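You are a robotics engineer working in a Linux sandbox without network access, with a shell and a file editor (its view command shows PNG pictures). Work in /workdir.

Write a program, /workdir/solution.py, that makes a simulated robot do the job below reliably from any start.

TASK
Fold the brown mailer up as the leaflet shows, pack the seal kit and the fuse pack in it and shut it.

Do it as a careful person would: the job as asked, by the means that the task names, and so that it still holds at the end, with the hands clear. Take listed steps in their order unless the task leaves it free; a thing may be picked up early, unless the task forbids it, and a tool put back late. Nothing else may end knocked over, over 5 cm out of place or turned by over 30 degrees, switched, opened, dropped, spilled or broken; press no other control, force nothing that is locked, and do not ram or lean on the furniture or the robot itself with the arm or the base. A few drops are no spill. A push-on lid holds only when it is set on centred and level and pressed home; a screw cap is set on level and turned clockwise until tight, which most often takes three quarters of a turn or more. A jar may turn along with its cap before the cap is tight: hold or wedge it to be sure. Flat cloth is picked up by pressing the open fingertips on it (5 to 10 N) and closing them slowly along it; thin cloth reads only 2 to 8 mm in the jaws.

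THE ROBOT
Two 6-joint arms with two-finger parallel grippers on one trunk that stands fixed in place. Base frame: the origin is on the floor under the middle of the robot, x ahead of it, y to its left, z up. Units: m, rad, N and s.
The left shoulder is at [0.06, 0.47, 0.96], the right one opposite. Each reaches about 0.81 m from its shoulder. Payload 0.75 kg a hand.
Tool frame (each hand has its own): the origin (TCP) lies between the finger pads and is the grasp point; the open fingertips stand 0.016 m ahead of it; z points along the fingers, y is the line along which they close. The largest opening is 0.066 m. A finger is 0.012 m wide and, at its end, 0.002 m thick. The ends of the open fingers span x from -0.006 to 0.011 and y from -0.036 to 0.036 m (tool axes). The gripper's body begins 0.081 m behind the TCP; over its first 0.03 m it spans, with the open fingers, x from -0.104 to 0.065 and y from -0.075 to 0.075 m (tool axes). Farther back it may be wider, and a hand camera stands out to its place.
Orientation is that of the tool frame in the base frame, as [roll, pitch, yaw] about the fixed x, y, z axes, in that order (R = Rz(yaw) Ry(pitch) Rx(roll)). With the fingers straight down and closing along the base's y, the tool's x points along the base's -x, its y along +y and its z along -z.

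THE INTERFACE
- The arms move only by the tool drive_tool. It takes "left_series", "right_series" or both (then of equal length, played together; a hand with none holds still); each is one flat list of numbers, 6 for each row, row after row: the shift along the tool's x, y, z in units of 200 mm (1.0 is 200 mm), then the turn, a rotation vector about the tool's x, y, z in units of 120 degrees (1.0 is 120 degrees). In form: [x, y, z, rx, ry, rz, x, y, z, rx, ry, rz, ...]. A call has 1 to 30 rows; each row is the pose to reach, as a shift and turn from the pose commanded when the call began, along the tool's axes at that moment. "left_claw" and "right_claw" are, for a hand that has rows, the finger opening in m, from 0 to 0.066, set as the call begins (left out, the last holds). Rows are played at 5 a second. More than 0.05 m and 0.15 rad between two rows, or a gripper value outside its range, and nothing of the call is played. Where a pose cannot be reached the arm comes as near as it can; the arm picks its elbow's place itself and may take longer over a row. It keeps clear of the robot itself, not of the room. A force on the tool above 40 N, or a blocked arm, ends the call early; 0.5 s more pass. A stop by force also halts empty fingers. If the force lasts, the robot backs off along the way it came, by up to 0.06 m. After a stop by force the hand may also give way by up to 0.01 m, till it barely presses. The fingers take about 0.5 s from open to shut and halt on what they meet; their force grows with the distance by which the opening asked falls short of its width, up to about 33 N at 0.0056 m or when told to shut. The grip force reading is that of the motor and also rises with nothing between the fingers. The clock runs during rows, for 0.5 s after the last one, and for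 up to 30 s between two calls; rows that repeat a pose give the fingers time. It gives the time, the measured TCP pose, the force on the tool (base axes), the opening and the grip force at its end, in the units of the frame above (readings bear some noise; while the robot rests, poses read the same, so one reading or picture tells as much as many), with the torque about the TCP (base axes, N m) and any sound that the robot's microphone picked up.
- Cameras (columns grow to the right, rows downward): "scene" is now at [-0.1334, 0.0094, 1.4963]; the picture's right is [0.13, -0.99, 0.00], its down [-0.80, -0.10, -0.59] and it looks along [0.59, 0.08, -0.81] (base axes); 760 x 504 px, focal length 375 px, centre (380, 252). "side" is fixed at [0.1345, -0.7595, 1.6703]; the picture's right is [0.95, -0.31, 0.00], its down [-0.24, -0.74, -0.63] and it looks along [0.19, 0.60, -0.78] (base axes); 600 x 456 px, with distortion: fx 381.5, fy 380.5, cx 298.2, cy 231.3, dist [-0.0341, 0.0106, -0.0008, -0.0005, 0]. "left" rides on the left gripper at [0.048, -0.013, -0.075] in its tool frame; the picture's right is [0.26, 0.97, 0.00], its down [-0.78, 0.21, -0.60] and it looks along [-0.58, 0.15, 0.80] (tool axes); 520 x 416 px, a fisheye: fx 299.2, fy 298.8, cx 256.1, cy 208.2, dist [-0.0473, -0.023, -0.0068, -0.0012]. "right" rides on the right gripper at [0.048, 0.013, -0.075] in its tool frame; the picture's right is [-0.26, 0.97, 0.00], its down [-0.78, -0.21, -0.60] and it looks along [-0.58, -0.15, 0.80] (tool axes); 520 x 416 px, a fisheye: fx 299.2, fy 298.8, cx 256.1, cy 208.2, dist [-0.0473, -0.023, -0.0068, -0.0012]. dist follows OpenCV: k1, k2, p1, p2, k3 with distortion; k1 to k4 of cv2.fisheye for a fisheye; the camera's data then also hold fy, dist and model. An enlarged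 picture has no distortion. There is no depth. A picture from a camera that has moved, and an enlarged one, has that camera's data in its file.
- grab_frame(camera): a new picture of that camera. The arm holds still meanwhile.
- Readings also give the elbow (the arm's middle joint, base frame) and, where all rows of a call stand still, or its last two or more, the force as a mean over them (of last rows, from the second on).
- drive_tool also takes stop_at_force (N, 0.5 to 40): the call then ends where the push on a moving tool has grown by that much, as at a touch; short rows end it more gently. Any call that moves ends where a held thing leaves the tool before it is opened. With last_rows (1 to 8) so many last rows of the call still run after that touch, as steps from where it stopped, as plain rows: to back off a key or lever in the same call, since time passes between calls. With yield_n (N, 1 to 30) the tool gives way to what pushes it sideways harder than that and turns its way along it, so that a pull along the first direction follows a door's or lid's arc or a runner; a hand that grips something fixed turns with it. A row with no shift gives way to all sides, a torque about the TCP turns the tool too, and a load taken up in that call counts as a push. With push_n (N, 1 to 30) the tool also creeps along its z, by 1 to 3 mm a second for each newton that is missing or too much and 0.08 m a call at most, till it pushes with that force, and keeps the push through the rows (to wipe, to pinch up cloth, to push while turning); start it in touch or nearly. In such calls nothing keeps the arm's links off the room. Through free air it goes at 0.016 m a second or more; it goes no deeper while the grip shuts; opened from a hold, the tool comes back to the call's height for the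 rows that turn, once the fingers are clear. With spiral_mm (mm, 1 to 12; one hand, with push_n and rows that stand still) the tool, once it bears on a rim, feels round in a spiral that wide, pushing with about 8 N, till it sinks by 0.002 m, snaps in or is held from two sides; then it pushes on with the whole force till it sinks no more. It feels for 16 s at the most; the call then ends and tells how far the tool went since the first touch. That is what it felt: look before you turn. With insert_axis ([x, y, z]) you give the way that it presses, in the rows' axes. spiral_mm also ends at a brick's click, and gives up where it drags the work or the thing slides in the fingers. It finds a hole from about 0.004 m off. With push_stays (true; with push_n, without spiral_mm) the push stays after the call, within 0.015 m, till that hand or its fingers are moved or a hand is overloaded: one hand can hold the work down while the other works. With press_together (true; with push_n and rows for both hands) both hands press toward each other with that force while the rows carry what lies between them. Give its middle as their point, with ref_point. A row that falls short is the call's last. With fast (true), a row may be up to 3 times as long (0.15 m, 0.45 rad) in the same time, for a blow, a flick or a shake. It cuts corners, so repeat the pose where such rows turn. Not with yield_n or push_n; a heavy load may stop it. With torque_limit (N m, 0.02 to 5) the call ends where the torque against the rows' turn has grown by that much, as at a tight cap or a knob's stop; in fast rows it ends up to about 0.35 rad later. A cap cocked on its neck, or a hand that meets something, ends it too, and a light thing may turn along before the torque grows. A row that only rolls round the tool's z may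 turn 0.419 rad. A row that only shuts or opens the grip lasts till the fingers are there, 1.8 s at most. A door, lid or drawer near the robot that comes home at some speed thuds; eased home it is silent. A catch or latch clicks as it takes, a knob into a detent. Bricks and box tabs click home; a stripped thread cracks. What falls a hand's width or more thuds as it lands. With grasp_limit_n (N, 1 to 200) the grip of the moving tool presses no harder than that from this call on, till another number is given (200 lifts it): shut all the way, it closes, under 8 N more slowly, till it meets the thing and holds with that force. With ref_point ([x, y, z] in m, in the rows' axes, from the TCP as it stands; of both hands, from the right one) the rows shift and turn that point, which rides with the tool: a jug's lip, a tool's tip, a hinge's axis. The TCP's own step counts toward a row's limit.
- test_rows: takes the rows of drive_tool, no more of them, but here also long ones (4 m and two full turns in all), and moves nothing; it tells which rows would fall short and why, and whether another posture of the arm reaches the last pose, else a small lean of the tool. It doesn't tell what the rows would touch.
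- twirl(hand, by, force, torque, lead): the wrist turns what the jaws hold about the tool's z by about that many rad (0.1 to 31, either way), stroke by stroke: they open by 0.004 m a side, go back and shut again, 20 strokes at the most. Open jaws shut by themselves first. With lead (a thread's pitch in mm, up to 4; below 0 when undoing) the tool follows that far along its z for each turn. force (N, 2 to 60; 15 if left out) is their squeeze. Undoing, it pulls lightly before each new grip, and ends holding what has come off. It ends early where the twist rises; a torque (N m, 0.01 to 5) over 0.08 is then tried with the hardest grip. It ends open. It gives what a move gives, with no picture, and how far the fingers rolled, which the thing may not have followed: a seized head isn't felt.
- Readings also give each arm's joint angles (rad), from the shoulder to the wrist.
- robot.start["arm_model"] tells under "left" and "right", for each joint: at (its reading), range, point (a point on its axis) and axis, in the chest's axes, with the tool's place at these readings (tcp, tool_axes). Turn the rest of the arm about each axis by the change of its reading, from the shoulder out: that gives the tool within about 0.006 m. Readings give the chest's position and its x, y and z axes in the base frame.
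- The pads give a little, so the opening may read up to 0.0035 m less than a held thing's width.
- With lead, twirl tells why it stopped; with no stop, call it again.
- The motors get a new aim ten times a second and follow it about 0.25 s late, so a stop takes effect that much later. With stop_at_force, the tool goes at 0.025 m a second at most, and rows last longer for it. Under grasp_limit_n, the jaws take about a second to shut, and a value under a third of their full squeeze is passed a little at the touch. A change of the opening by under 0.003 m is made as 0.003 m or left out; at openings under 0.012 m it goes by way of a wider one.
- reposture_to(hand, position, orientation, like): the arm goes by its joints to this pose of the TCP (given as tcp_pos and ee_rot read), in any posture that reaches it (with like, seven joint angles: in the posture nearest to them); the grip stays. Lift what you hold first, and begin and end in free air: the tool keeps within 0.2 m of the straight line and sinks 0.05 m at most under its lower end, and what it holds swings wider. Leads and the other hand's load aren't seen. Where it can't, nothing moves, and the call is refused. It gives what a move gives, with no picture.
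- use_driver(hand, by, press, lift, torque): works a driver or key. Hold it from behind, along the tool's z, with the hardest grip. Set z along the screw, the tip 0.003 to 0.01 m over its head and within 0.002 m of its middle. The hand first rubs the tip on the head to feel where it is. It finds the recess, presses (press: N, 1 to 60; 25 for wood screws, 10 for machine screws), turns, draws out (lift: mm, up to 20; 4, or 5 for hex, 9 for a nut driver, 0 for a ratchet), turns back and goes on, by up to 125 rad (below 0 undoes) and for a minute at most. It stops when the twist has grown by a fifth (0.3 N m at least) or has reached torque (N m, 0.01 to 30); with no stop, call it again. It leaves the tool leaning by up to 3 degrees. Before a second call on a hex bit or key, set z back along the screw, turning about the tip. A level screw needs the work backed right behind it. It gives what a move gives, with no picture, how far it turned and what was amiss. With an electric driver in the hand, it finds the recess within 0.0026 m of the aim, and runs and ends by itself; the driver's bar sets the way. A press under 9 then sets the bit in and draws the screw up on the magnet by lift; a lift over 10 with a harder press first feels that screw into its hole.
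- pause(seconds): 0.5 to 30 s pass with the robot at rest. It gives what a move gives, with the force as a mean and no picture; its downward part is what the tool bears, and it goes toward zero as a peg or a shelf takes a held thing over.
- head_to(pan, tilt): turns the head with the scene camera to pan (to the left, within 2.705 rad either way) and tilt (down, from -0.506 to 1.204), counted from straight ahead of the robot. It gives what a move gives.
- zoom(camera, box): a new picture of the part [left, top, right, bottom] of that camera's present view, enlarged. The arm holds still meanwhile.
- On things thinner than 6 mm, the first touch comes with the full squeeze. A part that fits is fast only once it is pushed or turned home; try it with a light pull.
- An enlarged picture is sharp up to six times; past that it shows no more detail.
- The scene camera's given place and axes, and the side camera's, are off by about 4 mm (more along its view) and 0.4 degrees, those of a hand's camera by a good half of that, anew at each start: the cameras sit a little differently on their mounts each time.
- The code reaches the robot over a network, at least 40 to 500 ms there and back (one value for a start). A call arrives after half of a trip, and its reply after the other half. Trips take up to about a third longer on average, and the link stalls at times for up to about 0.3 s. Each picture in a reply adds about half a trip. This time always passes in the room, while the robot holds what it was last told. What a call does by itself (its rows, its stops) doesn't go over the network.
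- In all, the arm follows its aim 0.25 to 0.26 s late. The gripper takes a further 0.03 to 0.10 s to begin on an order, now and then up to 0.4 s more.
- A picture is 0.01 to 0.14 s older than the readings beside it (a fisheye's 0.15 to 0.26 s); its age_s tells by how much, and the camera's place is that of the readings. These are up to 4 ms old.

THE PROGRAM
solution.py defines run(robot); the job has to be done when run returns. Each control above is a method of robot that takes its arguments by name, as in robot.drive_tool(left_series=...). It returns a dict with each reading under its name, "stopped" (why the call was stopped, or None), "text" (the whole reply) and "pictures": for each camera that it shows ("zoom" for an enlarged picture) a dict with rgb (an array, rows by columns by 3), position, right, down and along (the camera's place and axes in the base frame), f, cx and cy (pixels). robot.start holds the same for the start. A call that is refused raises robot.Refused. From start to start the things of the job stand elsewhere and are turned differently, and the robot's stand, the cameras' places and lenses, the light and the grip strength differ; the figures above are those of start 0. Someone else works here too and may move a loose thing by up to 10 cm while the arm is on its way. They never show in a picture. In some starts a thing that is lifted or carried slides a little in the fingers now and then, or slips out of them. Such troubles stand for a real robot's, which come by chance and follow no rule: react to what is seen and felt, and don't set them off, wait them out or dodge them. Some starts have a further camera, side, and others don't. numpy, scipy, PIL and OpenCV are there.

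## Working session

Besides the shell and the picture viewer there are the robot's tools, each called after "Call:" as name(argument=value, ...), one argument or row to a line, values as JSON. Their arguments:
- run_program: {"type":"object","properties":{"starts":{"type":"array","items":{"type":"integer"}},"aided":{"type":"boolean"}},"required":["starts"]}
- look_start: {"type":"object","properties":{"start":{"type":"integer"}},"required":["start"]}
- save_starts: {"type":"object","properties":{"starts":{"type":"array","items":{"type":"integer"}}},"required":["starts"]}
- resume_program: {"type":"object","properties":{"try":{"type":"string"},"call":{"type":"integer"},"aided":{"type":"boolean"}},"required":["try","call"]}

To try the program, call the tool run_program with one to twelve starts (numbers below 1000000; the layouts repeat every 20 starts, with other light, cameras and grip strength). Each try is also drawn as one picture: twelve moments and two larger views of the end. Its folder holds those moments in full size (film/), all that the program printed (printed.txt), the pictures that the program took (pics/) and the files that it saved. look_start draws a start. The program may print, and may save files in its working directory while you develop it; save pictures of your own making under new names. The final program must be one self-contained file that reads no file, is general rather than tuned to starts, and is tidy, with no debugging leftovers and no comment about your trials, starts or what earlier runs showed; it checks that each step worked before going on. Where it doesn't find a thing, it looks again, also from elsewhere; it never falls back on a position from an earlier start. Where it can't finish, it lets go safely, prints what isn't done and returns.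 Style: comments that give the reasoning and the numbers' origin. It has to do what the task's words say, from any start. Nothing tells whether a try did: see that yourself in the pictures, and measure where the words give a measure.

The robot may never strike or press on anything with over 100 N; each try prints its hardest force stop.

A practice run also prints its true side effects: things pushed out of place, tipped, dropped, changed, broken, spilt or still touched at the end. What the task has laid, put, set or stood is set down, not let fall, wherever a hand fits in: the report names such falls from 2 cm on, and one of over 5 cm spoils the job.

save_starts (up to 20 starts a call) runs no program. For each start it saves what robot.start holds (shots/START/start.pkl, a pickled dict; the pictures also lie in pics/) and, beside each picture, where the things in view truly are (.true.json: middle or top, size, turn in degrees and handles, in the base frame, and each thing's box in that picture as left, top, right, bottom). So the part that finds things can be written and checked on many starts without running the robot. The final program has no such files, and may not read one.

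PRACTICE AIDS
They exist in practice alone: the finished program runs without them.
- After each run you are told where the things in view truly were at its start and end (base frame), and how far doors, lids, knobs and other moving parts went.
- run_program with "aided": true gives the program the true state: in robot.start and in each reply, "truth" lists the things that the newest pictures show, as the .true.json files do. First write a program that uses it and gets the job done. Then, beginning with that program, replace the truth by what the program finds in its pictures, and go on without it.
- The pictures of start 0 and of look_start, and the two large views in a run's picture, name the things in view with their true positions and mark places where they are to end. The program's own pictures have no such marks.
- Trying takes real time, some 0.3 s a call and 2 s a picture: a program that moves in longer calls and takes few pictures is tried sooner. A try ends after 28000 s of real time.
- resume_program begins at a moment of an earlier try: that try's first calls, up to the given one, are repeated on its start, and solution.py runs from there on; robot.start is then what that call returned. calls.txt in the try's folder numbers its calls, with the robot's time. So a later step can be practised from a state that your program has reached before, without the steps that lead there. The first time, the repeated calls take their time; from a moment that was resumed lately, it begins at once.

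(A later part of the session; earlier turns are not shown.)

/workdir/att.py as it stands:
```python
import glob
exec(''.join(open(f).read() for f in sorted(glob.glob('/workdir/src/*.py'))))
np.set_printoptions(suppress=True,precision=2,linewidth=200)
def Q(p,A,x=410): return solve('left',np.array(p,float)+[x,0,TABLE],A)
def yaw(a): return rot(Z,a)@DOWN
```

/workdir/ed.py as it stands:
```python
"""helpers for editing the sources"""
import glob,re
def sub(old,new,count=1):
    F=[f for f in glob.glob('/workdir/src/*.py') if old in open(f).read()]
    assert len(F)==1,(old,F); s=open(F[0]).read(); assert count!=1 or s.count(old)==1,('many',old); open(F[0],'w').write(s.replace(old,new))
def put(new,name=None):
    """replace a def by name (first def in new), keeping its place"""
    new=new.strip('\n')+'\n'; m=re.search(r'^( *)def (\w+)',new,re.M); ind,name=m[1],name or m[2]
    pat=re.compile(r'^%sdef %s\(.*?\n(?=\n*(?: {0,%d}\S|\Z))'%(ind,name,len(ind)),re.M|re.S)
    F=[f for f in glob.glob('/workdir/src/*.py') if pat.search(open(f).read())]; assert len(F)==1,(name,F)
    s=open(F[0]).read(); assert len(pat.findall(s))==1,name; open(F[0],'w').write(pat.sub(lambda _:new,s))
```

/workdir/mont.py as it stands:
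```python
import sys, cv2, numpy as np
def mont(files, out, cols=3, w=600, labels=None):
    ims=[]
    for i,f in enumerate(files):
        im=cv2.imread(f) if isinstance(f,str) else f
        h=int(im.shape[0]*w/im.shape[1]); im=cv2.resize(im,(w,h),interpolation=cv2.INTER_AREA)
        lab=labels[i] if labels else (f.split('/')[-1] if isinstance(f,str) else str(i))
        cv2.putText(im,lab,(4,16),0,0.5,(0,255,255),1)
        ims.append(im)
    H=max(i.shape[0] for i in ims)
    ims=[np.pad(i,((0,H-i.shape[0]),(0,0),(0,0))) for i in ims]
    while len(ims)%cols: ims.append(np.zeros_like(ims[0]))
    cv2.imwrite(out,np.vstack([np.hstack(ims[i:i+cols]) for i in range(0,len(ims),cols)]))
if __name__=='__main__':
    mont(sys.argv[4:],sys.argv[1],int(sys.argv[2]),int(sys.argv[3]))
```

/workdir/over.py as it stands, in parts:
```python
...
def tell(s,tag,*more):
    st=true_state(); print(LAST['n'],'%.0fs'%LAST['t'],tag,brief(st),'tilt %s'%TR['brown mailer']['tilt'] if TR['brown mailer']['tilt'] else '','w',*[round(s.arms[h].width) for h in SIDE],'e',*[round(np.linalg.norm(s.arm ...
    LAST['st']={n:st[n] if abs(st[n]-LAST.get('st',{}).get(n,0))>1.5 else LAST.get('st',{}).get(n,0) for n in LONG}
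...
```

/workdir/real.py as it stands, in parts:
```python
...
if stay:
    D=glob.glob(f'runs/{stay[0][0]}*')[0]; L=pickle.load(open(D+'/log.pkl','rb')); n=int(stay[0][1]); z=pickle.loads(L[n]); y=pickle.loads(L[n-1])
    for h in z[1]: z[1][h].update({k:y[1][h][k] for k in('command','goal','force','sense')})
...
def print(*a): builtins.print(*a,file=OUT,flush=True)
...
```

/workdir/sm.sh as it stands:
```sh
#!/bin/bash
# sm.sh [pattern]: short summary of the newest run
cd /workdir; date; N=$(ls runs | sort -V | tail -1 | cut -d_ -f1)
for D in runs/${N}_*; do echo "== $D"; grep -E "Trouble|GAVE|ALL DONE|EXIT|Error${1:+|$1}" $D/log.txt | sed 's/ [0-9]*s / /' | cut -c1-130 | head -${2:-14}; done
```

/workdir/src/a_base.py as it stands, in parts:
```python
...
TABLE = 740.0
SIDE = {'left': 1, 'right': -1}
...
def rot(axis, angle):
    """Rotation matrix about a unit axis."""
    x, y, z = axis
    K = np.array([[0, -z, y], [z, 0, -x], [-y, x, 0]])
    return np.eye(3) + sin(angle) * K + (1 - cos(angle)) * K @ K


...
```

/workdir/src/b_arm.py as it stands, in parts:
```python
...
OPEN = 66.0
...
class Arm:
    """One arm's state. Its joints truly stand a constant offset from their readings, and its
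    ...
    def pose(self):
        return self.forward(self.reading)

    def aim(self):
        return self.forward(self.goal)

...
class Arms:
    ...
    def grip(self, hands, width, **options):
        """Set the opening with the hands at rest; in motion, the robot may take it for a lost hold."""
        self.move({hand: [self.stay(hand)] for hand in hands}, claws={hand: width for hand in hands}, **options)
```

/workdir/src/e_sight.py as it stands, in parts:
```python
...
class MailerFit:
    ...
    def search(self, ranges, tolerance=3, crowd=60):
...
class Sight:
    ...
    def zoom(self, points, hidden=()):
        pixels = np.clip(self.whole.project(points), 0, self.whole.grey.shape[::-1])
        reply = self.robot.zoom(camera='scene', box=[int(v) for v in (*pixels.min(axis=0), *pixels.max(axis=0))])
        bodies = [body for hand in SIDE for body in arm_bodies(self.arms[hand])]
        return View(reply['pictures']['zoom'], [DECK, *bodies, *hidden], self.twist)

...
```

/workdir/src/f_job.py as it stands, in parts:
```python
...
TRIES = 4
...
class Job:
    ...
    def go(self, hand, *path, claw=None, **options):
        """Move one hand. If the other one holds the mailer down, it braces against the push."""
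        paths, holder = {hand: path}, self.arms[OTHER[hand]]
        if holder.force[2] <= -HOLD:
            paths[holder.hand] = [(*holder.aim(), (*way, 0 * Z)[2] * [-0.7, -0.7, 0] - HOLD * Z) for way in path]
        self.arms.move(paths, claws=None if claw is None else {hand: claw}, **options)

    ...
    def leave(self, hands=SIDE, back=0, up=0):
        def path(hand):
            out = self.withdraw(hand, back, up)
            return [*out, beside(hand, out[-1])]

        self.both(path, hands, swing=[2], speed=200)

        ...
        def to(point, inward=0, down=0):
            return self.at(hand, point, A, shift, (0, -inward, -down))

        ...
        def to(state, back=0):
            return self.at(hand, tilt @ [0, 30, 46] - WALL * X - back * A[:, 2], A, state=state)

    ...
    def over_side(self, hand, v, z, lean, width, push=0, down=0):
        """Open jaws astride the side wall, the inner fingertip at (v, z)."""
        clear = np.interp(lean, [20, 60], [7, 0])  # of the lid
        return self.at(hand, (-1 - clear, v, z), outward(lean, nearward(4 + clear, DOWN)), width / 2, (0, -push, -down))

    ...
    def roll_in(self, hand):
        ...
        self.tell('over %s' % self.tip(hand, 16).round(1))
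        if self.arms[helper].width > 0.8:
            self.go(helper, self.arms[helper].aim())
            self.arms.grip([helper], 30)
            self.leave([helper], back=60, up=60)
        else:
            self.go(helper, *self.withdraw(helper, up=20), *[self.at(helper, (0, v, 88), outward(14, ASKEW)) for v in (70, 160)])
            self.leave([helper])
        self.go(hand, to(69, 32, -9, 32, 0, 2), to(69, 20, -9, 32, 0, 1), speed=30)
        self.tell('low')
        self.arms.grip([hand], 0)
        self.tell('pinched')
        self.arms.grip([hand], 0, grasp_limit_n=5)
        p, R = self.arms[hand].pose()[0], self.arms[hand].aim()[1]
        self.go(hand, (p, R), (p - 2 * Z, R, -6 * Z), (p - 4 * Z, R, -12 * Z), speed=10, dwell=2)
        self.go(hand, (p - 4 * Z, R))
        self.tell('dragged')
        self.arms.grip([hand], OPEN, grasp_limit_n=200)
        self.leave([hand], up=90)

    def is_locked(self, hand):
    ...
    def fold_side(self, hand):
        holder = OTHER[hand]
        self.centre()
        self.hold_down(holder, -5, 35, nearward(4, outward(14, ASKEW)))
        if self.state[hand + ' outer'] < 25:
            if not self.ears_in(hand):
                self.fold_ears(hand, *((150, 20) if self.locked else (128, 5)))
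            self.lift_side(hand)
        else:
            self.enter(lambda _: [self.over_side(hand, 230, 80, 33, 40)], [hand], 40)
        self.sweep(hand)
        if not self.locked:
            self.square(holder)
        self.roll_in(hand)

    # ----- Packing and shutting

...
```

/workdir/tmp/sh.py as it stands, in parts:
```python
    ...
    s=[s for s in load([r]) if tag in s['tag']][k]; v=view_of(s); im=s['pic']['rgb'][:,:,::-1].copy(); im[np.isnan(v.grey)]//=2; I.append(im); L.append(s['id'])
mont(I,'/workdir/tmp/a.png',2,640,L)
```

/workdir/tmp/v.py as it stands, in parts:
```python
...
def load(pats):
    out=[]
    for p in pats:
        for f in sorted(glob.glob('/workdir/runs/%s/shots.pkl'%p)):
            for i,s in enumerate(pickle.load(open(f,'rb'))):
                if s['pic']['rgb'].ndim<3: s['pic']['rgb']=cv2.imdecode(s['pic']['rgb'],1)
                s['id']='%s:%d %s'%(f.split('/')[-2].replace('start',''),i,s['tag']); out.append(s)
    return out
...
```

```bash
cd /workdir && cat > tmp/tr.py <<'EOF'
"""tr.py RUNGLOB TAG [k]: exact true folds at a log tag"""
import sys,glob,pickle,re,numpy as np
sys.path.insert(0,'/workdir')
for D in sorted(sum((glob.glob('/workdir/runs/'+g) for g in sys.argv[1].split(',')),[])):
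    L=pickle.load(open(D+'/log.pkl','rb')); ls=[l for l in open(D+'/log.txt') if re.match(r'\d+ \d+s '+sys.argv[2],l)]; k=int(sys.argv[3])
    if len(ls)<=k: continue
    n=int(ls[k].split()[0]); z=pickle.loads(L[n]); T=z[5]
    print(D[14:].replace('start',''),n,*['%s=%s'%(''.join(w[0] for w in m.split()),T[m]['now']) for m in T if re.search(sys.argv[4],m) and 'now' in T[m]] if 0 else ['%s=%s'%(''.join(w[0] for w in m.split()),T[m]['now']) for m in sorted(T) if re.search(sys.argv[4],m) and 'now' in T[m]],'w%.1f %.1f'%(z[1]['left']['width'],z[1]['right']['width']))
EOF
python tmp/tr.py '083*,081*' pinched 0 '^(front|back)|left.*(wall|ear)'; python tmp/tr.py '083*' low 0 '^(front|back)|left.*(wall|ear)'; python tmp/tr.py '083*' pinched 1 'right.*(wall)'
```

```text
081_11 207 bw=89.6 fw=89.5 lbe=90.0 lfe=90.0 liw=110.7 low=90.4 lwt=69.4 w10.4 30.0
081_12 206 bw=88.3 fw=89.0 lbe=90.0 lfe=90.0 liw=109.7 low=90.4 lwt=70.3 w11.0 30.2
081_14 207 bw=90.3 fw=89.1 lbe=90.0 lfe=90.0 liw=111.2 low=90.4 lwt=68.8 w10.7 29.9
081_19 206 bw=88.8 fw=89.3 lbe=90.1 lfe=90.1 liw=82.7 low=90.4 lwt=82.5 w23.6 30.1
081_20 206 bw=86.8 fw=88.3 lbe=90.0 lfe=90.0 liw=104.6 low=90.4 lwt=75.6 w10.4 29.9
081_4 193 bw=89.2 fw=89.4 lbe=90.0 lfe=90.0 liw=110.9 low=90.4 lwt=69.1 w10.3 29.8
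081_6 206 bw=89.0 fw=89.5 lbe=90.0 lfe=90.0 liw=110.7 low=90.4 lwt=69.3 w10.3 30.0
081_8 206 bw=89.4 fw=89.2 lbe=90.0 lfe=90.0 liw=110.4 low=90.4 lwt=69.6 w10.5 29.9
083_21 206 bw=89.6 fw=89.1 lbe=90.0 lfe=90.0 liw=109.9 low=90.4 lwt=70.1 w10.6 29.9
083_22 192 bw=89.5 fw=89.0 lbe=90.1 lfe=90.1 liw=81.5 low=90.4 lwt=83.4 w23.6 30.1
083_23 192 bw=88.7 fw=89.5 lbe=90.0 lfe=90.0 liw=109.7 low=90.4 lwt=70.4 w10.1 30.0
083_25 192 bw=89.3 fw=89.3 lbe=90.0 lfe=90.0 liw=110.8 low=90.4 lwt=69.2 w10.9 30.1
083_27 267 bw=89.9 fw=89.1 lbe=90.0 lfe=90.0 liw=111.0 low=90.4 lwt=69.0 w10.5 29.7
083_29 206 bw=89.8 fw=89.2 lbe=90.0 lfe=90.0 liw=110.8 low=90.4 lwt=69.2 w10.1 29.9
083_30 207 bw=89.8 fw=89.4 lbe=90.0 lfe=90.0 liw=111.3 low=90.4 lwt=68.7 w10.1 29.9
083_33 214 bw=91.1 fw=88.8 lbe=90.0 lfe=90.0 liw=109.3 low=90.4 lwt=70.8 w11.4 30.4
083_35 206 bw=90.2 fw=89.3 lbe=90.0 lfe=90.0 liw=109.8 low=90.4 lwt=70.3 w10.5 29.7
083_36 206 bw=89.8 fw=89.2 lbe=90.0 lfe=90.0 liw=110.0 low=90.4 lwt=70.0 w10.6 30.0
083_37 192 bw=88.3 fw=88.9 lbe=90.1 lfe=90.1 liw=94.7 low=90.4 lwt=74.8 w19.7 30.2
083_38 206 bw=90.2 fw=89.5 lbe=90.0 lfe=90.0 liw=110.0 low=90.4 lwt=70.0 w10.3 29.8
083_21 205 bw=89.6 fw=89.1 lbe=89.6 lfe=89.6 liw=60.4 low=90.0 lwt=99.1 w31.9 29.9
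083_22 191 bw=89.5 fw=89.0 lbe=90.0 lfe=90.0 liw=57.4 low=90.4 lwt=99.5 w32.2 30.1
083_23 191 bw=88.8 fw=89.5 lbe=89.9 lfe=89.9 liw=57.9 low=90.3 lwt=99.5 w30.9 30.0
083_25 191 bw=89.3 fw=89.3 lbe=89.6 lfe=89.6 liw=59.6 low=89.9 lwt=99.0 w32.2 30.1
083_27 266 bw=89.9 fw=89.1 lbe=89.5 lfe=89.5 liw=58.7 low=89.6 lwt=98.7 w32.4 29.7
083_29 205 bw=89.9 fw=89.3 lbe=89.5 lfe=89.5 liw=60.1 low=89.0 lwt=98.3 w32.0 29.9
083_30 206 bw=89.8 fw=89.4 lbe=89.6 lfe=89.6 liw=60.3 low=89.8 lwt=98.9 w31.7 29.9
083_33 213 bw=91.1 fw=88.8 lbe=89.6 lfe=89.6 liw=57.6 low=90.0 lwt=98.8 w32.4 30.4
083_35 205 bw=90.2 fw=89.4 lbe=89.7 lfe=89.7 liw=59.7 low=90.1 lwt=99.1 w30.8 29.7
083_36 205 bw=89.9 fw=89.2 lbe=89.7 lfe=89.7 liw=59.2 low=90.1 lwt=99.2 w32.2 30.0
083_37 191 bw=88.3 fw=88.9 lbe=89.7 lfe=89.7 liw=58.8 low=90.1 lwt=99.3 w31.3 30.2
083_38 205 bw=90.2 fw=89.5 lbe=89.8 lfe=89.8 liw=59.2 low=90.3 lwt=99.3 w31.0 29.8
083_21 250 riw=110.2 row=90.4 rwt=69.8 w0.0 10.6
083_23 237 riw=110.6 row=90.4 rwt=69.4 w0.0 10.4
083_25 237 riw=82.2 row=90.5 rwt=82.8 w0.0 23.9
083_27 311 riw=111.9 row=90.4 rwt=68.1 w0.0 10.2
083_29 250 riw=111.6 row=90.4 rwt=68.4 w0.0 9.7
083_30 252 riw=110.6 row=90.4 rwt=69.4 w0.0 10.3
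083_33 259 riw=66.8 row=90.4 rwt=93.9 w0.0 27.5
083_35 250 riw=110.5 row=90.4 rwt=69.5 w0.0 10.1
083_36 250 riw=110.1 row=90.4 rwt=70.0 w0.0 10.8
083_37 237 riw=111.2 row=90.4 rwt=68.8 w0.0 11.0
083_38 250 riw=110.2 row=90.4 rwt=69.9 w0.0 10.1
```

```bash
cd /workdir && for r in 081_start19 083_start37 083_start25 083_start33; do echo $r; grep -A3 -E "pinched.*w (2[0-9] 30|0 2[0-9])" runs/$r/log.txt | cut -c1-110; done; sed -n '190,197p' runs/083_start22/calls.txt;  sed -n '204,211p' runs/083_start21/calls.txt; sed -n '257,263p' runs/083_start33/calls.txt
```

```text
081_start19
206 529s pinched 415 -4 0.0 | lt=82 li=83  w 24 30 e 4 3
209 534s dragged 415 -7 -0.9 | lt=69 li=109 tilt 1 w 14 30 e 8 3
213 542s is_locked 412 -7 -0.3 | lfe=85 lbe=81 lo=52 lt=56 li=59  w 65 30 e 3 3 q0.96 lo~57(52) li~109(59) lbe
219 569s held [-4.  80.5 66. ] 412 -7 -0.3 | front=86 back=81 lfe=88 lbe=87 lo=78  w 41 0 e 2 5
083_start37
192 416s pinched 413 -4 0.0 | lt=75 li=95  w 20 30 e 4 3
  > 194 heard click, click
195 421s dragged 412 -6 -0.3 | lt=81 li=100  w 12 30 e 9 3
199 428s is_locked 413 -7 0.0 |   w 66 30 e 2 3 q0.95
083_start25
237 527s pinched 415 -6 1.8 | rfe=94 rbe=94 rt=83 ri=82  w 0 24 e 1 2
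240 531s dragged 415 -6 1.2 | rt=77 ri=91  w 0 25 e 1 6
246 539s is_locked 414 -1 1.2 | rfe=90 rbe=90 ro=52 rt=58 ri=50  w 0 66 e 0 0 q0.91 ro~59(52) ri~100(50) rfe~9
251 558s held [-4.1 70.5 65.8] 414 -1 1.2 | ro=89  w 0 40 e 3 2
083_start33
259 579s pinched 411 -12 0.3 | rt=94 ri=67  w 0 28 e 2 3
262 583s dragged 411 -12 0.3 | rt=92 ri=70  w 0 30 e 2 6
268 591s is_locked 411 -4 -0.3 | ro=52 rt=58 ri=38  w 0 66 e 0 0 q0.93 ro~59(52) ri~88(38)
273 610s held [-4.4 70.2 65.6] 411 -4 -0.3 | ro=89 rt=60  w 0 40 e 3 2
190 427.0 s drive_tool
191 428.9 s drive_tool
192 430.1 s drive_tool
193 431.2 s drive_tool
194 433.6 s drive_tool
195 434.9 s drive_tool
196 436.1 s drive_tool
197 439.2 s drive_tool
204 504.1 s drive_tool
205 506.2 s drive_tool
206 508.3 s drive_tool
207 509.6 s drive_tool
208 511.9 s drive_tool
209 513.5 s drive_tool
210 515.2 s drive_tool
211 518.5 s drive_tool
257 576.2 s drive_tool
258 578.0 s drive_tool
259 579.2 s drive_tool
260 580.2 s drive_tool
261 582.0 s drive_tool
262 583.2 s drive_tool
263 584.4 s drive_tool
```

```bash
cd /workdir && cat > tmp/e.py <<'EOF'
from ed import *
sub('''        self.go(hand, to(69, 32, -9, 32, 0, 2), to(69, 20, -9, 32, 0, 1), speed=30)
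        self.tell('low')
        self.arms.grip([hand], 0)
        self.tell('pinched')
        self.arms.grip([hand], 0, grasp_limit_n=5)
        p, R = self.arms[hand].pose()[0], self.arms[hand].aim()[1]
        self.go(hand, (p, R), (p - 2 * Z, R, -6 * Z), (p - 4 * Z, R, -12 * Z), speed=10, dwell=2)
        self.go(hand, (p - 4 * Z, R))
        self.tell('dragged')
        self.arms.grip([hand], OPEN, grasp_limit_n=200)
        self.leave([hand], up=90)
''','''        self.go(hand, to(69, 32, -9, 32, 0, 2), speed=30)

    def lock(self, hand):
        low = self.over_side(hand, 69, 20, -9, 32, 0, 1)
        upright = low[0], self.over_side(hand, 69, 20, 2, 32)[1]
        for _ in range(TRIES):
            self.go(hand, low, speed=30)
            self.tell('low')
            self.arms.grip([hand], 0)
            self.tell('pinched')
            self.go(hand, upright, dwell=3)
            self.tell('rocked')
            self.go(hand, low)
            self.tell('back')
            self.arms.grip([hand], 0, grasp_limit_n=5)
            p, R = self.arms[hand].pose()[0], low[1]
            self.go(hand, (p, R), (p - 2 * Z, R, -6 * Z), (p - 4 * Z, R, -12 * Z), speed=10, dwell=2)
            self.go(hand, (p - 4 * Z, R))
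            self.tell('dragged')
            self.arms.grip([hand], 32, grasp_limit_n=200)
            if self.arms.clicks >= 2:
                break
        self.arms.grip([hand], OPEN)
        self.leave([hand], up=90)
''')
sub('''        self.roll_in(hand)
''','''        self.roll_in(hand)
        self.lock(hand)
''')
EOF
PYTHONPATH=. python tmp/e.py; python real.py stay=083_start22:191 "j.lock('left')" "todo(6,7)"
```

```text
(no output)
```

Call:
resume_program(
  try="083_start22",
  call=191,
  aided=true,
)

```text
start 22: the program ran to its end; ended at 448 s after 14 calls; force stops 0; side effects: none; picture: runs/084_start22/film.png
truly, at the start (base frame, m): brown mailer middle [0.313, 0.0, 0.741], turned -109.0 degrees; seal kit middle [0.562, 0.228, 0.749], turned -3.0 degrees; brown mailer inside top [0.317, -0.001, 0.743], turned -109.0 degrees; fuse pack middle [0.493, -0.415, 0.749], turned 44.0 degrees; brown mailer left outer wall middle [0.355, 0.123, 0.741], turned to -0.0 degrees (shut 90.0, open 0.0); brown mailer left wall top middle [0.366, 0.156, 0.741], turned to 0.0 degrees (shut 90.0, open 0.0); brown mailer left front ear middle [0.267, 0.143, 0.741], turned to -0.0 degrees (shut 90.0, open 0.0); brown mailer left inner wall middle [0.377, 0.189, 0.741], turned to 0.0 degrees (shut 90.0, open 0.0); brown mailer right back ear middle [0.359, -0.144, 0.741], turned to 0.0 degrees (shut 90.0, open 0.0); brown mailer left back ear middle [0.436, 0.086, 0.741], turned to 0.0 degrees (shut 90.0, open 0.0); brown mailer right inner wall middle [0.25, -0.189, 0.741], turned to 0.0 degrees (shut 90.0, open 0.0); brown mailer right wall top middle [0.261, -0.156, 0.741], turned to 0.0 degrees (shut 90.0, open 0.0); brown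 mailer front wall middle [0.228, 0.029, 0.741], turned to 0.0 degrees (shut 90.0, open 0.0); brown mailer right lid wing middle [0.449, -0.162, 0.741], turned to 0.0 degrees (shut 90.0, open 0.0); brown mailer right outer wall middle [0.272, -0.123, 0.741], turned to -0.0 degrees (shut 90.0, open 0.0); brown mailer back wall middle [0.399, -0.029, 0.741], turned to -0.0 degrees (shut 90.0, open 0.0)
truly, at the end (base frame, m): brown mailer middle [0.417, -0.013, 0.741], turned -90.0 degrees; seal kit middle [0.418, 0.396, 0.749], turned 91.0 degrees; brown mailer inside top [0.421, -0.013, 0.743], turned -90.0 degrees; fuse pack middle [0.493, -0.415, 0.749], turned 44.0 degrees; brown mailer right inner wall middle [0.417, -0.212, 0.742], turned to 0.1 degrees (shut 90.0, open 0.0); bolt holder middle [0.25, 0.845, 0.751], turned -90.0 degrees; brown mailer right wall top middle [0.417, -0.178, 0.742], turned to 0.2 degrees (shut 90.0, open 0.0); brown mailer right front ear middle [0.353, -0.134, 0.772], turned to -8.6 degrees (shut 90.0, open 0.0); brown mailer right lid wing middle [0.49, -0.123, 0.861], turned to 0.0 degrees (shut 90.0, open 0.0)
truly, parts that move: brown mailer left outer wall turns from 90 (shut) to 0 (open) degrees: -0 at the start, -0 to 98.9 on the way, 89.6 at the end; brown mailer left wall top turns from 90 (shut) to 0 (open) degrees: 0 at the start, 0 to 99.5 on the way, 80.3 at the end; brown mailer left front ear turns from 90 (shut) to 0 (open) degrees: -0 at the start, -23.2 to 140.8 on the way, 89.5 at the end; brown mailer left inner wall turns from 90 (shut) to 0 (open) degrees: 0 at the start, 0 to 107.1 on the way, 99 at the end; brown mailer right back ear turns from 90 (shut) to 0 (open) degrees: 0 at the start, -26.9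 to 6.4 on the way, -10 at the end; brown mailer left back ear turns from 90 (shut) to 0 (open) degrees: 0 at the start, -27.6 to 125.7 on the way, 89.5 at the end; brown mailer right inner wall turns from 90 (shut) to 0 (open) degrees: 0 at the start, 0 to 0.1 on the way, 0.1 at the end; brown mailer right wall top turns from 90 (shut) to 0 (open) degrees: 0 at the start, 0 to 0.2 on the way, 0.2 at the end
```

```bash
cd /workdir && ./sm.sh . 30;  python real.py stay=083_start33:258 "j.lock('right')" "todo(7,8)"
```

```text
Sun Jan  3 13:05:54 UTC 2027
== runs/084_start22
192 low 413 -4 1.2 | front=89 back=90 lid=-13 lfe=90 lbe=90 lo=90 lt=100 li=57 rfe=-9 rbe=-10  w 32 30 e 2 1
193 pinched 416 -11 -0.3 | lt=74 li=106  w 11 30 e 5 1
194 rocked 416 -13 0.5 |  tilt 2 w 8 30 e 3 1
  > 195 heard click, click
195 back 417 -14 -0.5 | lt=80 li=101 tilt 1 w 10 30 e 4 1
198 dragged 417 -13 -0.5 |   w 12 30 e 8 1
# 201 fold the left ears and side wall
205 is_locked 417 -13 0.0 | li=99  w 66 30 e 3 2 q0.96
ALL DONE
205 end 417 -13 0.0 | front=88 back=89 lid=-13 lfe=90 lbe=90 lo=90 lt=80 li=99 rfe=-9 rbe=-10  w 66 30 e 3 2 [([0.418, 0.396, 0.74
```

Call:
resume_program(
  try="083_start33",
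  call=258,
  aided=true,
)

```text
start 33: the program ran to its end; ended at 608 s after 22 calls; force stops 0; side effects: none; picture: runs/085_start33/film.png
truly, at the start (base frame, m): brown mailer middle [0.322, -0.071, 0.741], turned -114.0 degrees; seal kit middle [0.513, 0.27, 0.749], turned 22.0 degrees; brown mailer inside top [0.326, -0.072, 0.743], turned -114.0 degrees; fuse pack middle [0.476, -0.379, 0.749], turned 128.0 degrees; brown mailer right back ear middle [0.355, -0.217, 0.741], turned to 0.0 degrees (shut 90.0, open 0.0); brown mailer left outer wall middle [0.375, 0.048, 0.741], turned to -0.0 degrees (shut 90.0, open 0.0); brown mailer left wall top middle [0.389, 0.08, 0.741], turned to 0.0 degrees (shut 90.0, open 0.0); brown mailer left front ear middle [0.289, 0.076, 0.741], turned to -0.0 degrees (shut 90.0, open 0.0); brown mailer left inner wall middle [0.402, 0.112, 0.741], turned to 0.0 degrees (shut 90.0, open 0.0); brown mailer right lid wing middle [0.443, -0.244, 0.741], turned to 0.0 degrees (shut 90.0, open 0.0); brown mailer right outer wall middle [0.27, -0.19, 0.741], turned to -0.0 degrees (shut 90.0, open 0.0); brown mailer back wall middle [0.405, -0.107, 0.741], turned to -0.0 degrees (shut 90.0, open 0.0); brown mailer right wall top middle [0.256, -0.222, 0.741], turned to 0.0 degrees (shut 90.0, open 0.0); brown mailer right inner wall middle [0.242, -0.253, 0.741], turned to 0.0 degrees (shut 90.0, open 0.0); brown mailer left back ear middle [0.453, 0.004, 0.741], turned to 0.0 degrees (shut 90.0, open 0.0); brown mailer lid middle [0.487, -0.143, 0.741], turned to -0.0 degrees (shut 90.0, open 0.0)
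truly, at the end (base frame, m): brown mailer middle [0.415, -0.002, 0.741], turned -91.0 degrees; seal kit middle [0.414, 0.398, 0.749], turned 91.0 degrees; brown mailer inside top [0.419, -0.002, 0.743], turned -91.0 degrees; fuse pack middle [0.475, -0.379, 0.749], turned 129.0 degrees; bolt holder middle [0.3, 0.895, 0.751], turned -90.0 degrees
truly, parts that move: brown mailer right back ear turns from 90 (shut) to 0 (open) degrees: 0 at the start, -24.4 to 155.5 on the way, 89.5 at the end; brown mailer left outer wall turns from 90 (shut) to 0 (open) degrees: -0 at the start, -0 to 98.2 on the way, 89.6 at the end; brown mailer left wall top turns from 90 (shut) to 0 (open) degrees: 0 at the start, 0 to 99.1 on the way, 80.8 at the end; brown mailer left front ear turns from 90 (shut) to 0 (open) degrees: -0 at the start, -22.2 to 139.5 on the way, 89.5 at the end; brown mailer left inner wall turns from 90 (shut) to 0 (open) degrees: 0 at the start, 0 to 109.3 on the way, 98.5 at the end; brown mailer right lid wing turns from 90 (shut) to 0 (open) degrees: 0 at the start, 0 to 0 on the way, -0 at the end; brown mailer right outer wall turns from 90 (shut) to 0 (open) degrees: -0 at the start, -0 to 90.4 on the way, 89.7 at the end; brown mailer back wall turns from 90 (shut) to 0 (open) degrees: -0 at the start, -0 to 116.6 on the way, 89.8 at the end
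```

```bash
cd /workdir && ./sm.sh . 30
```

```text
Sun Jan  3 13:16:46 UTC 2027
== runs/085_start33
259 low 411 -12 0.3 | front=90 back=90 lid=-14 lfe=90 lbe=90 lo=90 lt=81 li=98 rfe=91 rbe=90 ro=89 rt=98 ri=61  w 0 31 e 2 3
260 pinched 411 -12 0.3 | rt=94 ri=67  w 0 28 e 2 3
261 rocked 411 -11 0.3 | rfe=90  w 0 23 e 2 2
262 back 413 -11 0.9 | rt=90 ri=72  w 0 25 e 2 3
265 dragged 412 -12 0.9 | rt=86 ri=78  w 0 28 e 2 7
267 low 412 -13 0.9 | rt=91 ri=69 tilt 1 w 0 30 e 2 5
268 pinched 413 -3 1.5 | rt=69 ri=111 tilt 2 w 0 9 e 2 2
269 rocked 412 -3 0.5 |  tilt 2 w 0 8 e 2 4
270 back 415 -5 0.5 | rt=76 ri=104 tilt 2 w 0 9 e 2 2
  > 272 heard click, click
273 dragged 413 -7 0.0 | rt=80 ri=100  w 0 12 e 2 12
# 276 fold the right ears and side wall
280 is_locked 415 -2 -0.9 |   w 0 66 e 3 1 q0.93
ALL DONE
280 end 415 -2 -0.9 | front=90 back=90 lid=-14 lfe=90 lbe=90 lo=90 lt=81 li=98 rfe=90 rbe=90 ro=90 rt=80 ri=99  w 0 66 e 3 1 [([0.
```

```bash
cd /workdir && cat > tmp/e.py <<'EOF'
from ed import *
sub('''            self.go(hand, upright, dwell=3)
            self.tell('rocked')
''','''            self.go(hand, upright)
            self.arms.grip([hand], 0)
            self.tell('rocked')
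''')
EOF
PYTHONPATH=. python tmp/e.py; python real.py stay=083_start33:258 "j.lock('right')"
```

```text
(no output)
```

Call:
resume_program(
  try="083_start33",
  call=258,
  aided=true,
)

```text
start 33: the program ran to its end; ended at 605 s after 20 calls; force stops 0; side effects: none; picture: runs/086_start33/film.png
truly, at the start (base frame, m): brown mailer middle [0.322, -0.071, 0.741], turned -114.0 degrees; seal kit middle [0.513, 0.27, 0.749], turned 22.0 degrees; brown mailer inside top [0.326, -0.072, 0.743], turned -114.0 degrees; fuse pack middle [0.476, -0.379, 0.749], turned 128.0 degrees; brown mailer right back ear middle [0.355, -0.217, 0.741], turned to 0.0 degrees (shut 90.0, open 0.0); brown mailer left outer wall middle [0.375, 0.048, 0.741], turned to -0.0 degrees (shut 90.0, open 0.0); brown mailer left wall top middle [0.389, 0.08, 0.741], turned to 0.0 degrees (shut 90.0, open 0.0); brown mailer left front ear middle [0.289, 0.076, 0.741], turned to -0.0 degrees (shut 90.0, open 0.0); brown mailer left inner wall middle [0.402, 0.112, 0.741], turned to 0.0 degrees (shut 90.0, open 0.0); brown mailer right lid wing middle [0.443, -0.244, 0.741], turned to 0.0 degrees (shut 90.0, open 0.0); brown mailer right outer wall middle [0.27, -0.19, 0.741], turned to -0.0 degrees (shut 90.0, open 0.0); brown mailer back wall middle [0.405, -0.107, 0.741], turned to -0.0 degrees (shut 90.0, open 0.0); brown mailer right wall top middle [0.256, -0.222, 0.741], turned to 0.0 degrees (shut 90.0, open 0.0); brown mailer right inner wall middle [0.242, -0.253, 0.741], turned to 0.0 degrees (shut 90.0, open 0.0); brown mailer left back ear middle [0.453, 0.004, 0.741], turned to 0.0 degrees (shut 90.0, open 0.0); brown mailer lid middle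 [0.487, -0.143, 0.741], turned to -0.0 degrees (shut 90.0, open 0.0)
truly, at the end (base frame, m): brown mailer middle [0.415, -0.004, 0.741], turned -91.0 degrees; seal kit middle [0.414, 0.398, 0.749], turned 91.0 degrees; brown mailer inside top [0.419, -0.004, 0.743], turned -91.0 degrees; fuse pack middle [0.475, -0.379, 0.749], turned 129.0 degrees; brown mailer right lid wing middle [0.487, -0.115, 0.861], turned to -0.0 degrees (shut 90.0, open 0.0); brown mailer right wall top middle [0.414, -0.099, 0.805], turned to 79.8 degrees (shut 90.0, open 0.0); brown mailer left lid wing middle [0.488, 0.105, 0.861], turned to 0.0 degrees (shut 90.0, open 0.0); brown mailer right outer wall middle [0.414, -0.103, 0.773], turned to 89.7 degrees (shut 90.0, open 0.0); brown mailer left wall top middle [0.416, 0.091, 0.805], turned to 80.8 degrees (shut 90.0, open 0.0); brown mailer right inner wall middle [0.414, -0.096, 0.775], turned to 99.5 degrees (shut 90.0, open 0.0); brown mailer left outer wall middle [0.416, 0.094, 0.773], turned to 89.6 degrees (shut 90.0, open 0.0); brown mailer left inner wall middle [0.416, 0.087, 0.775], turned to 98.5 degrees (shut 90.0, open 0.0); brown mailer lid middle [0.487, -0.005, 0.86], turned to -13.2 degrees (shut 90.0, open 0.0); brown mailer tuck flap middle [0.507, -0.005, 0.943], turned to -0.0 degrees (shut 90.0, open 0.0); brown mailer front wall middle [0.356, -0.004, 0.773], turned to 90.2 degrees (shut 90.0, open 0.0); brown mailer back wall middle [0.474, -0.005, 0.773], turned to 89.8 degrees (shut 90.0, open 0.0)
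truly, parts that move: brown mailer right back ear turns from 90 (shut) to 0 (open) degrees: 0 at the start, 0 to 0 on the way, 0 at the end; brown mailer left outer wall turns from 90 (shut) to 0 (open) degrees: -0 at the start, -0 to 89.6 on the way, 89.6 at the end; brown mailer left wall top turns from 90 (shut) to 0 (open) degrees: 0 at the start, 0 to 80.8 on the way, 80.8 at the end; brown mailer left front ear turns from 90 (shut) to 0 (open) degrees: -0 at the start, -0 to -0 on the way, -0 at the end; brown mailer left inner wall turns from 90 (shut) to 0 (open) degrees: 0 at the start, 0 to 98.5 on the way, 98.5 at the end; brown mailer right lid wing turns from 90 (shut) to 0 (open) degrees: 0 at the start, 0 to 0 on the way, -0 at the end; brown mailer right outer wall turns from 90 (shut) to 0 (open) degrees: -0 at the start, -0 to 90.4 on the way, 89.7 at the end; brown mailer back wall turns from 90 (shut) to 0 (open) degrees: -0 at the start, -0 to 89.8 on the way, 89.8 at the end
```

```bash
cd /workdir && ./sm.sh . 30
```

```text
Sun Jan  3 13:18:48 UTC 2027
== runs/086_start33
259 low 411 -12 0.3 | front=90 back=90 lid=-14 lfe=90 lbe=90 lo=90 lt=81 li=98 rfe=91 rbe=90 ro=89 rt=98 ri=61  w 0 31 e 2 3
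260 pinched 411 -12 0.3 | rt=94 ri=67  w 0 28 e 2 3
262 rocked 411 -11 0.5 | rfe=90  w 0 23 e 2 2
263 back 413 -10 0.6 | rt=90 ri=72  w 0 24 e 2 2
266 dragged 414 -11 0.9 | rt=86 ri=78  w 0 28 e 2 8
268 low 412 -13 0.6 | rt=91 ri=69 tilt 2 w 0 31 e 2 2
269 pinched 413 -3 0.9 | rt=70 ri=110 tilt 2 w 0 9 e 2 1
271 rocked 412 -4 0.6 |  tilt 2 w 0 8 e 2 4
272 back 416 -5 0.0 | rt=76 ri=104 tilt 2 w 0 9 e 2 3
  > 274 heard click, click
275 dragged 414 -7 -0.5 | rt=80 ri=101  w 0 12 e 2 11
278 end 415 -4 -0.6 | front=90 back=90 lid=-13 lfe=90 lbe=90 lo=90 lt=81 li=98 rfe=90 rbe=90 ro=90 rt=80 ri=100  w 0 66 e 2 1 [([0
```

```bash
cd /workdir && sed -n '/fold the right/,/pack the seal/p' runs/083_start33/log.txt | cut -c1-150 | tail -19; grep cal runs/083_start33/log.txt; cat > tmp/tp.py <<'EOF'
"""tp.py RUNGLOBS TAG k hand: fingertip middle in the true box frame"""
from v import *
for D in sorted(sum((glob.glob('/workdir/runs/'+g) for g in sys.argv[1].split(',')),[])):
    L=pickle.load(open(D+'/log.pkl','rb')); out=[]
    for tag in sys.argv[2].split(','):
        ls=[l for l in open(D+'/log.txt') if re.match(r'\d+ \d+s '+tag,l)]; k=int(sys.argv[3]); h=sys.argv[4]
        if len(ls)<=k: continue
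        n=int(ls[k].split()[0]); z=pickle.loads(L[n]); T=z[5]; F=z[4]; a=Arm.__new__(Arm); a.__dict__.update(z[1][h]); p,R=a.pose()
        m=T['brown mailer']; c=rot(Z,F[4])@[m['centre'][0]*1000-F[0],m['centre'][1]*1000-F[1],0]+[F[2],F[3],TABLE]; B=rot(Z,m['yaw']+90+F[4]); M=np.diag([1,SIDE[h],1])
        A=M@B.T@R@M; out+=[tag,((p-c)@B@M).round(1),'lean %.0f'%np.degrees(np.arctan2(-A[1,2],-A[2,2])),'w%.0f'%a.width]
    print(D[14:].replace('start',''),*out)
EOF
cd tmp; python tp.py '083*' low,pinched 1 right; python tp.py '083*,081_start19' low,pinched 0 left; python tp.py '086*' low,pinched 1 right
```

```text
249 556s held [-2.8 68.4 67.7] 411 -12 0.0 | rt=61 ri=30  w 0 40 e 3 2
251 559s down [-2.6 85.5 60.9] 411 -12 0.0 | rt=94 ri=20  w 0 34 e 3 4
253 566s bent [-2.6 85.1 59.2] 411 -12 0.0 | rt=98 ri=17  w 0 36 e 3 3
STOP 254 stopped in row 4 (right hand): the held thing left the tool; the commanded pose is now the
255 571s over [-8.8 69.6 47.2] 411 -12 0.0 | rfe=94 ri=33  w 0 31 e 3 1
258 578s low 411 -12 0.3 | rfe=91 ri=61  w 0 31 e 2 3
259 579s pinched 411 -12 0.3 | rt=94 ri=67  w 0 28 e 2 3
262 583s dragged 411 -12 0.3 | rt=92 ri=70  w 0 30 e 2 6
268 591s is_locked 411 -4 -0.3 | ro=52 rt=58 ri=38  w 0 66 e 0 0 q0.93 ro~59(52) ri~88(38)
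273 610s held [-4.4 70.2 65.6] 411 -4 -0.3 | ro=89 rt=60  w 0 40 e 3 2
275 613s down [-3.  86.3 60.3] 411 -4 -0.3 | rt=98  w 0 33 e 3 4
277 621s bent [-3.  85.6 58.4] 411 -4 -0.3 |   w 0 36 e 3 4
278 624s over [-8.8 70.8 47.4] 411 -4 -0.3 | ro=87 rt=83 ri=50  w 0 32 e 3 1
281 631s low 411 -4 -0.3 | ro=89 rt=98 ri=61  w 0 32 e 3 4
282 632s pinched 413 3 0.5 | rt=69 ri=111  w 0 11 e 3 4
  > 284 heard click, click
285 636s dragged 412 2 0.0 | rt=81 ri=100  w 0 12 e 3 10
289 643s is_locked 412 2 0.0 |   w 0 66 e 3 3 q0.96
# 289 pack the seal kit
cal [322.  -71.  324.1 -70.4  -0.2] [ -7.  -4.   4.   8. -51. -34.] [-15.  -1.  -1.  53.  -4. -21.]
083_21 low [-11.9  85.9  21.7] lean -9 w32 pinched [-10.5  95.5  22. ] lean -9 w11
083_22
083_23 low [-10.1  87.   18. ] lean -9 w32 pinched [-10.4  96.1  18.7] lean -9 w10
083_25 low [-10.3  86.1  22.1] lean -10 w32 pinched [-10.6  88.8  23. ] lean -10 w24
083_27 low [-10.7  86.1  21.4] lean -9 w31 pinched [-10.9  95.5  22.3] lean -9 w10
083_29 low [-10.6  86.   22.8] lean -9 w32 pinched [-10.4  95.5  22.8] lean -9 w10
083_30 low [-10.   85.5  20.3] lean -9 w32 pinched [-10.3  95.4  20.4] lean -9 w10
083_33 low [-8.3 88.3 21.1] lean -9 w31 pinched [-8.  88.2 20.4] lean -9 w28
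083_35 low [-9.8 85.3 22.2] lean -9 w31 pinched [-9.5 94.2 23.2] lean -9 w10
083_36 low [-9.  85.7 22.6] lean -9 w32 pinched [-8.8 95.9 22.8] lean -9 w11
083_37 low [-12.9  86.   18.7] lean -9 w32 pinched [-13.2  95.8  19.1] lean -10 w11
083_38 low [-10.5  87.1  21.7] lean -9 w30 pinched [-10.2  95.6  21.9] lean -9 w10
081_19 low [-4.4 86.1 23.9] lean -9 w32 pinched [-5.5 89.6 22.4] lean -9 w24
083_21 low [-8.8 87.8 21.5] lean -9 w32 pinched [-8.2 96.  21.9] lean -9 w11
083_22 low [-8.8 86.9 21.9] lean -9 w32 pinched [-8.7 90.3 21.9] lean -9 w24
083_23 low [-5.8 86.1 23. ] lean -9 w31 pinched [-5.5 95.7 23.8] lean -9 w10
083_25 low [-8.9 87.  21.5] lean -9 w32 pinched [-8.2 96.6 21.5] lean -9 w11
083_27 low [-7.8 86.4 22.4] lean -9 w32 pinched [-8.3 95.3 22.5] lean -9 w10
083_29 low [-10.   86.9  21.8] lean -9 w32 pinched [-8.9 95.2 22.1] lean -9 w10
083_30 low [-9.2 86.8 21.4] lean -9 w32 pinched [-9.7 94.5 22.4] lean -9 w10
083_33 low [-10.4  86.3  22.7] lean -9 w32 pinched [-10.5  95.6  22.5] lean -9 w11
083_35 low [-9.  87.4 22.6] lean -9 w31 pinched [-8.6 96.9 22.2] lean -9 w10
083_36 low [-8.3 86.3 22.1] lean -9 w32 pinched [-6.3 95.  21.9] lean -9 w11
083_37 low [-7.7 85.6 22.9] lean -9 w31 pinched [-7.8 90.6 22.5] lean -9 w20
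083_38 low [-7.9 87.4 23.4] lean -9 w31 pinched [-7.5 96.3 23.1] lean -9 w10
086_33 low [-11.   85.7  21.3] lean -9 w31 pinched [-10.7  94.8  23.3] lean -9 w9
```

```bash
cd /workdir && cat > tmp/e.py <<'EOF'
from ed import *
sub('''            self.go(hand, upright)
            self.arms.grip([hand], 0)
            self.tell('rocked')
''','''            for lean in (0, 6, 12):
                if self.arms[hand].width > 14:
                    self.go(hand, (low[0], self.over_side(hand, 69, 20, lean, 32)[1]), dwell=3)
                    self.tell('rocked')
''')
sub('''        upright = low[0], self.over_side(hand, 69, 20, 2, 32)[1]
''','')
EOF
PYTHONPATH=. python tmp/e.py; python real.py stay=083_start33:258 "j.lock('right')"
```

```text
(no output)
```

Call:
resume_program(
  try="083_start33",
  call=258,
  aided=true,
)

```text
start 33: the program ran to its end; ended at 606 s after 19 calls; force stops 0; side effects: none; picture: runs/087_start33/film.png
truly, at the start (base frame, m): brown mailer middle [0.322, -0.071, 0.741], turned -114.0 degrees; seal kit middle [0.513, 0.27, 0.749], turned 22.0 degrees; brown mailer inside top [0.326, -0.072, 0.743], turned -114.0 degrees; fuse pack middle [0.476, -0.379, 0.749], turned 128.0 degrees; brown mailer right back ear middle [0.355, -0.217, 0.741], turned to 0.0 degrees (shut 90.0, open 0.0); brown mailer left outer wall middle [0.375, 0.048, 0.741], turned to -0.0 degrees (shut 90.0, open 0.0); brown mailer left wall top middle [0.389, 0.08, 0.741], turned to 0.0 degrees (shut 90.0, open 0.0); brown mailer left front ear middle [0.289, 0.076, 0.741], turned to -0.0 degrees (shut 90.0, open 0.0); brown mailer left inner wall middle [0.402, 0.112, 0.741], turned to 0.0 degrees (shut 90.0, open 0.0);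 brown mailer right lid wing middle [0.443, -0.244, 0.741], turned to 0.0 degrees (shut 90.0, open 0.0); brown mailer right outer wall middle [0.27, -0.19, 0.741], turned to -0.0 degrees (shut 90.0, open 0.0); brown mailer back wall middle [0.405, -0.107, 0.741], turned to -0.0 degrees (shut 90.0, open 0.0); brown mailer right wall top middle [0.256, -0.222, 0.741], turned to 0.0 degrees (shut 90.0, open 0.0); brown mailer right inner wall middle [0.242, -0.253, 0.741], turned to 0.0 degrees (shut 90.0, open 0.0); brown mailer left back ear middle [0.453, 0.004, 0.741], turned to 0.0 degrees (shut 90.0, open 0.0); brown mailer lid middle [0.487, -0.143, 0.741], turned to -0.0 degrees (shut 90.0, open 0.0)
truly, at the end (base frame, m): brown mailer middle [0.41, -0.004, 0.741], turned -90.0 degrees; seal kit middle [0.414, 0.398, 0.749], turned 91.0 degrees; brown mailer inside top [0.414, -0.004, 0.743], turned -90.0 degrees; fuse pack middle [0.475, -0.379, 0.749], turned 129.0 degrees; brown mailer right lid wing middle [0.482, -0.114, 0.861], turned to -0.0 degrees (shut 90.0, open 0.0); brown mailer right wall top middle [0.41, -0.099, 0.805], turned to 80.4 degrees (shut 90.0, open 0.0); brown mailer left lid wing middle [0.484, 0.106, 0.861], turned to 0.0 degrees (shut 90.0, open 0.0); brown mailer right outer wall middle [0.41, -0.102, 0.773], turned to 89.6 degrees (shut 90.0, open 0.0); brown mailer left wall top middle [0.411, 0.092, 0.805], turned to 80.8 degrees (shut 90.0, open 0.0); brown mailer right inner wall middle [0.41, -0.095, 0.775], turned to 98.8 degrees (shut 90.0, open 0.0); brown mailer left outer wall middle [0.411, 0.095, 0.773], turned to 89.6 degrees (shut 90.0, open 0.0); brown mailer left inner wall middle [0.411, 0.088, 0.775], turned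 to 98.5 degrees (shut 90.0, open 0.0); brown mailer lid middle [0.483, -0.004, 0.86], turned to -13.4 degrees (shut 90.0, open 0.0); brown mailer tuck flap middle [0.503, -0.004, 0.943], turned to -0.0 degrees (shut 90.0, open 0.0); brown mailer front wall middle [0.352, -0.003, 0.773], turned to 90.2 degrees (shut 90.0, open 0.0); brown mailer back wall middle [0.469, -0.004, 0.773], turned to 89.8 degrees (shut 90.0, open 0.0)
truly, parts that move: brown mailer right back ear turns from 90 (shut) to 0 (open) degrees: 0 at the start, 0 to 0 on the way, 0 at the end; brown mailer left outer wall turns from 90 (shut) to 0 (open) degrees: -0 at the start, -0 to 89.6 on the way, 89.6 at the end; brown mailer left wall top turns from 90 (shut) to 0 (open) degrees: 0 at the start, 0 to 80.8 on the way, 80.8 at the end; brown mailer left front ear turns from 90 (shut) to 0 (open) degrees: -0 at the start, -0 to -0 on the way, -0 at the end; brown mailer left inner wall turns from 90 (shut) to 0 (open) degrees: 0 at the start, 0 to 98.5 on the way, 98.5 at the end; brown mailer right lid wing turns from 90 (shut) to 0 (open) degrees: 0 at the start, 0 to 0 on the way, -0 at the end; brown mailer right outer wall turns from 90 (shut) to 0 (open) degrees: -0 at the start, -0 to 90.4 on the way, 89.6 at the end; brown mailer back wall turns from 90 (shut) to 0 (open) degrees: -0 at the start, -0 to 89.8 on the way, 89.8 at the end
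```

```bash
cd /workdir && ./sm.sh . 30
```

```text
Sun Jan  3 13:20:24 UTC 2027
== runs/087_start33
259 low 411 -12 0.3 | front=90 back=90 lid=-14 lfe=90 lbe=90 lo=90 lt=81 li=98 rfe=91 rbe=90 ro=89 rt=98 ri=61  w 0 31 e 2 3
260 pinched 411 -12 0.3 | rt=94 ri=67  w 0 28 e 2 3
261 rocked 411 -11 0.5 | rfe=90  w 0 23 e 2 2
262 rocked 411 -10 0.9 |   w 0 22 e 2 1
263 rocked 413 -9 0.0 |   w 0 22 e 2 1
264 back 414 -9 0.3 | rt=90 ri=73  w 0 25 e 2 2
267 dragged 414 -10 0.3 | rt=87 ri=76  w 0 28 e 2 4
269 low 412 -12 0.0 | rt=92 ri=70 tilt 1 w 0 30 e 2 4
270 pinched 412 -5 0.5 | rt=70 ri=110 tilt 2 w 0 9 e 2 2
271 back 412 -5 0.5 |  tilt 2 w 0 9 e 2 2
  > 273 heard click, click
274 dragged 410 -5 -0.3 | rt=80 ri=100  w 0 12 e 2 12
277 end 410 -4 -0.3 | front=90 back=90 lid=-13 lfe=90 lbe=90 lo=90 lt=81 li=98 rfe=90 rbe=90 ro=90 rt=80 ri=99  w 0 66 e 2 3 [([0.
```

```bash
cd /workdir && cat > tmp/t1.py <<'EOF'
h='right' if j.locked else 'left'
j.arms.grip([h],40); j.go(h,j.over_side(h,67,16,-15,40,0,1),speed=30); j.tell('low'); j.robot.zoom(camera='scene',box=[330,130,480,260])
j.arms.grip([h],0); j.tell('pinched')
j.go(h,j.over_side(h,69,20,-9,32,0,1),speed=30); j.tell('back')
EOF
python real.py stay=083_start33:258 tmp/t1.py
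```

```text
(no output)
```

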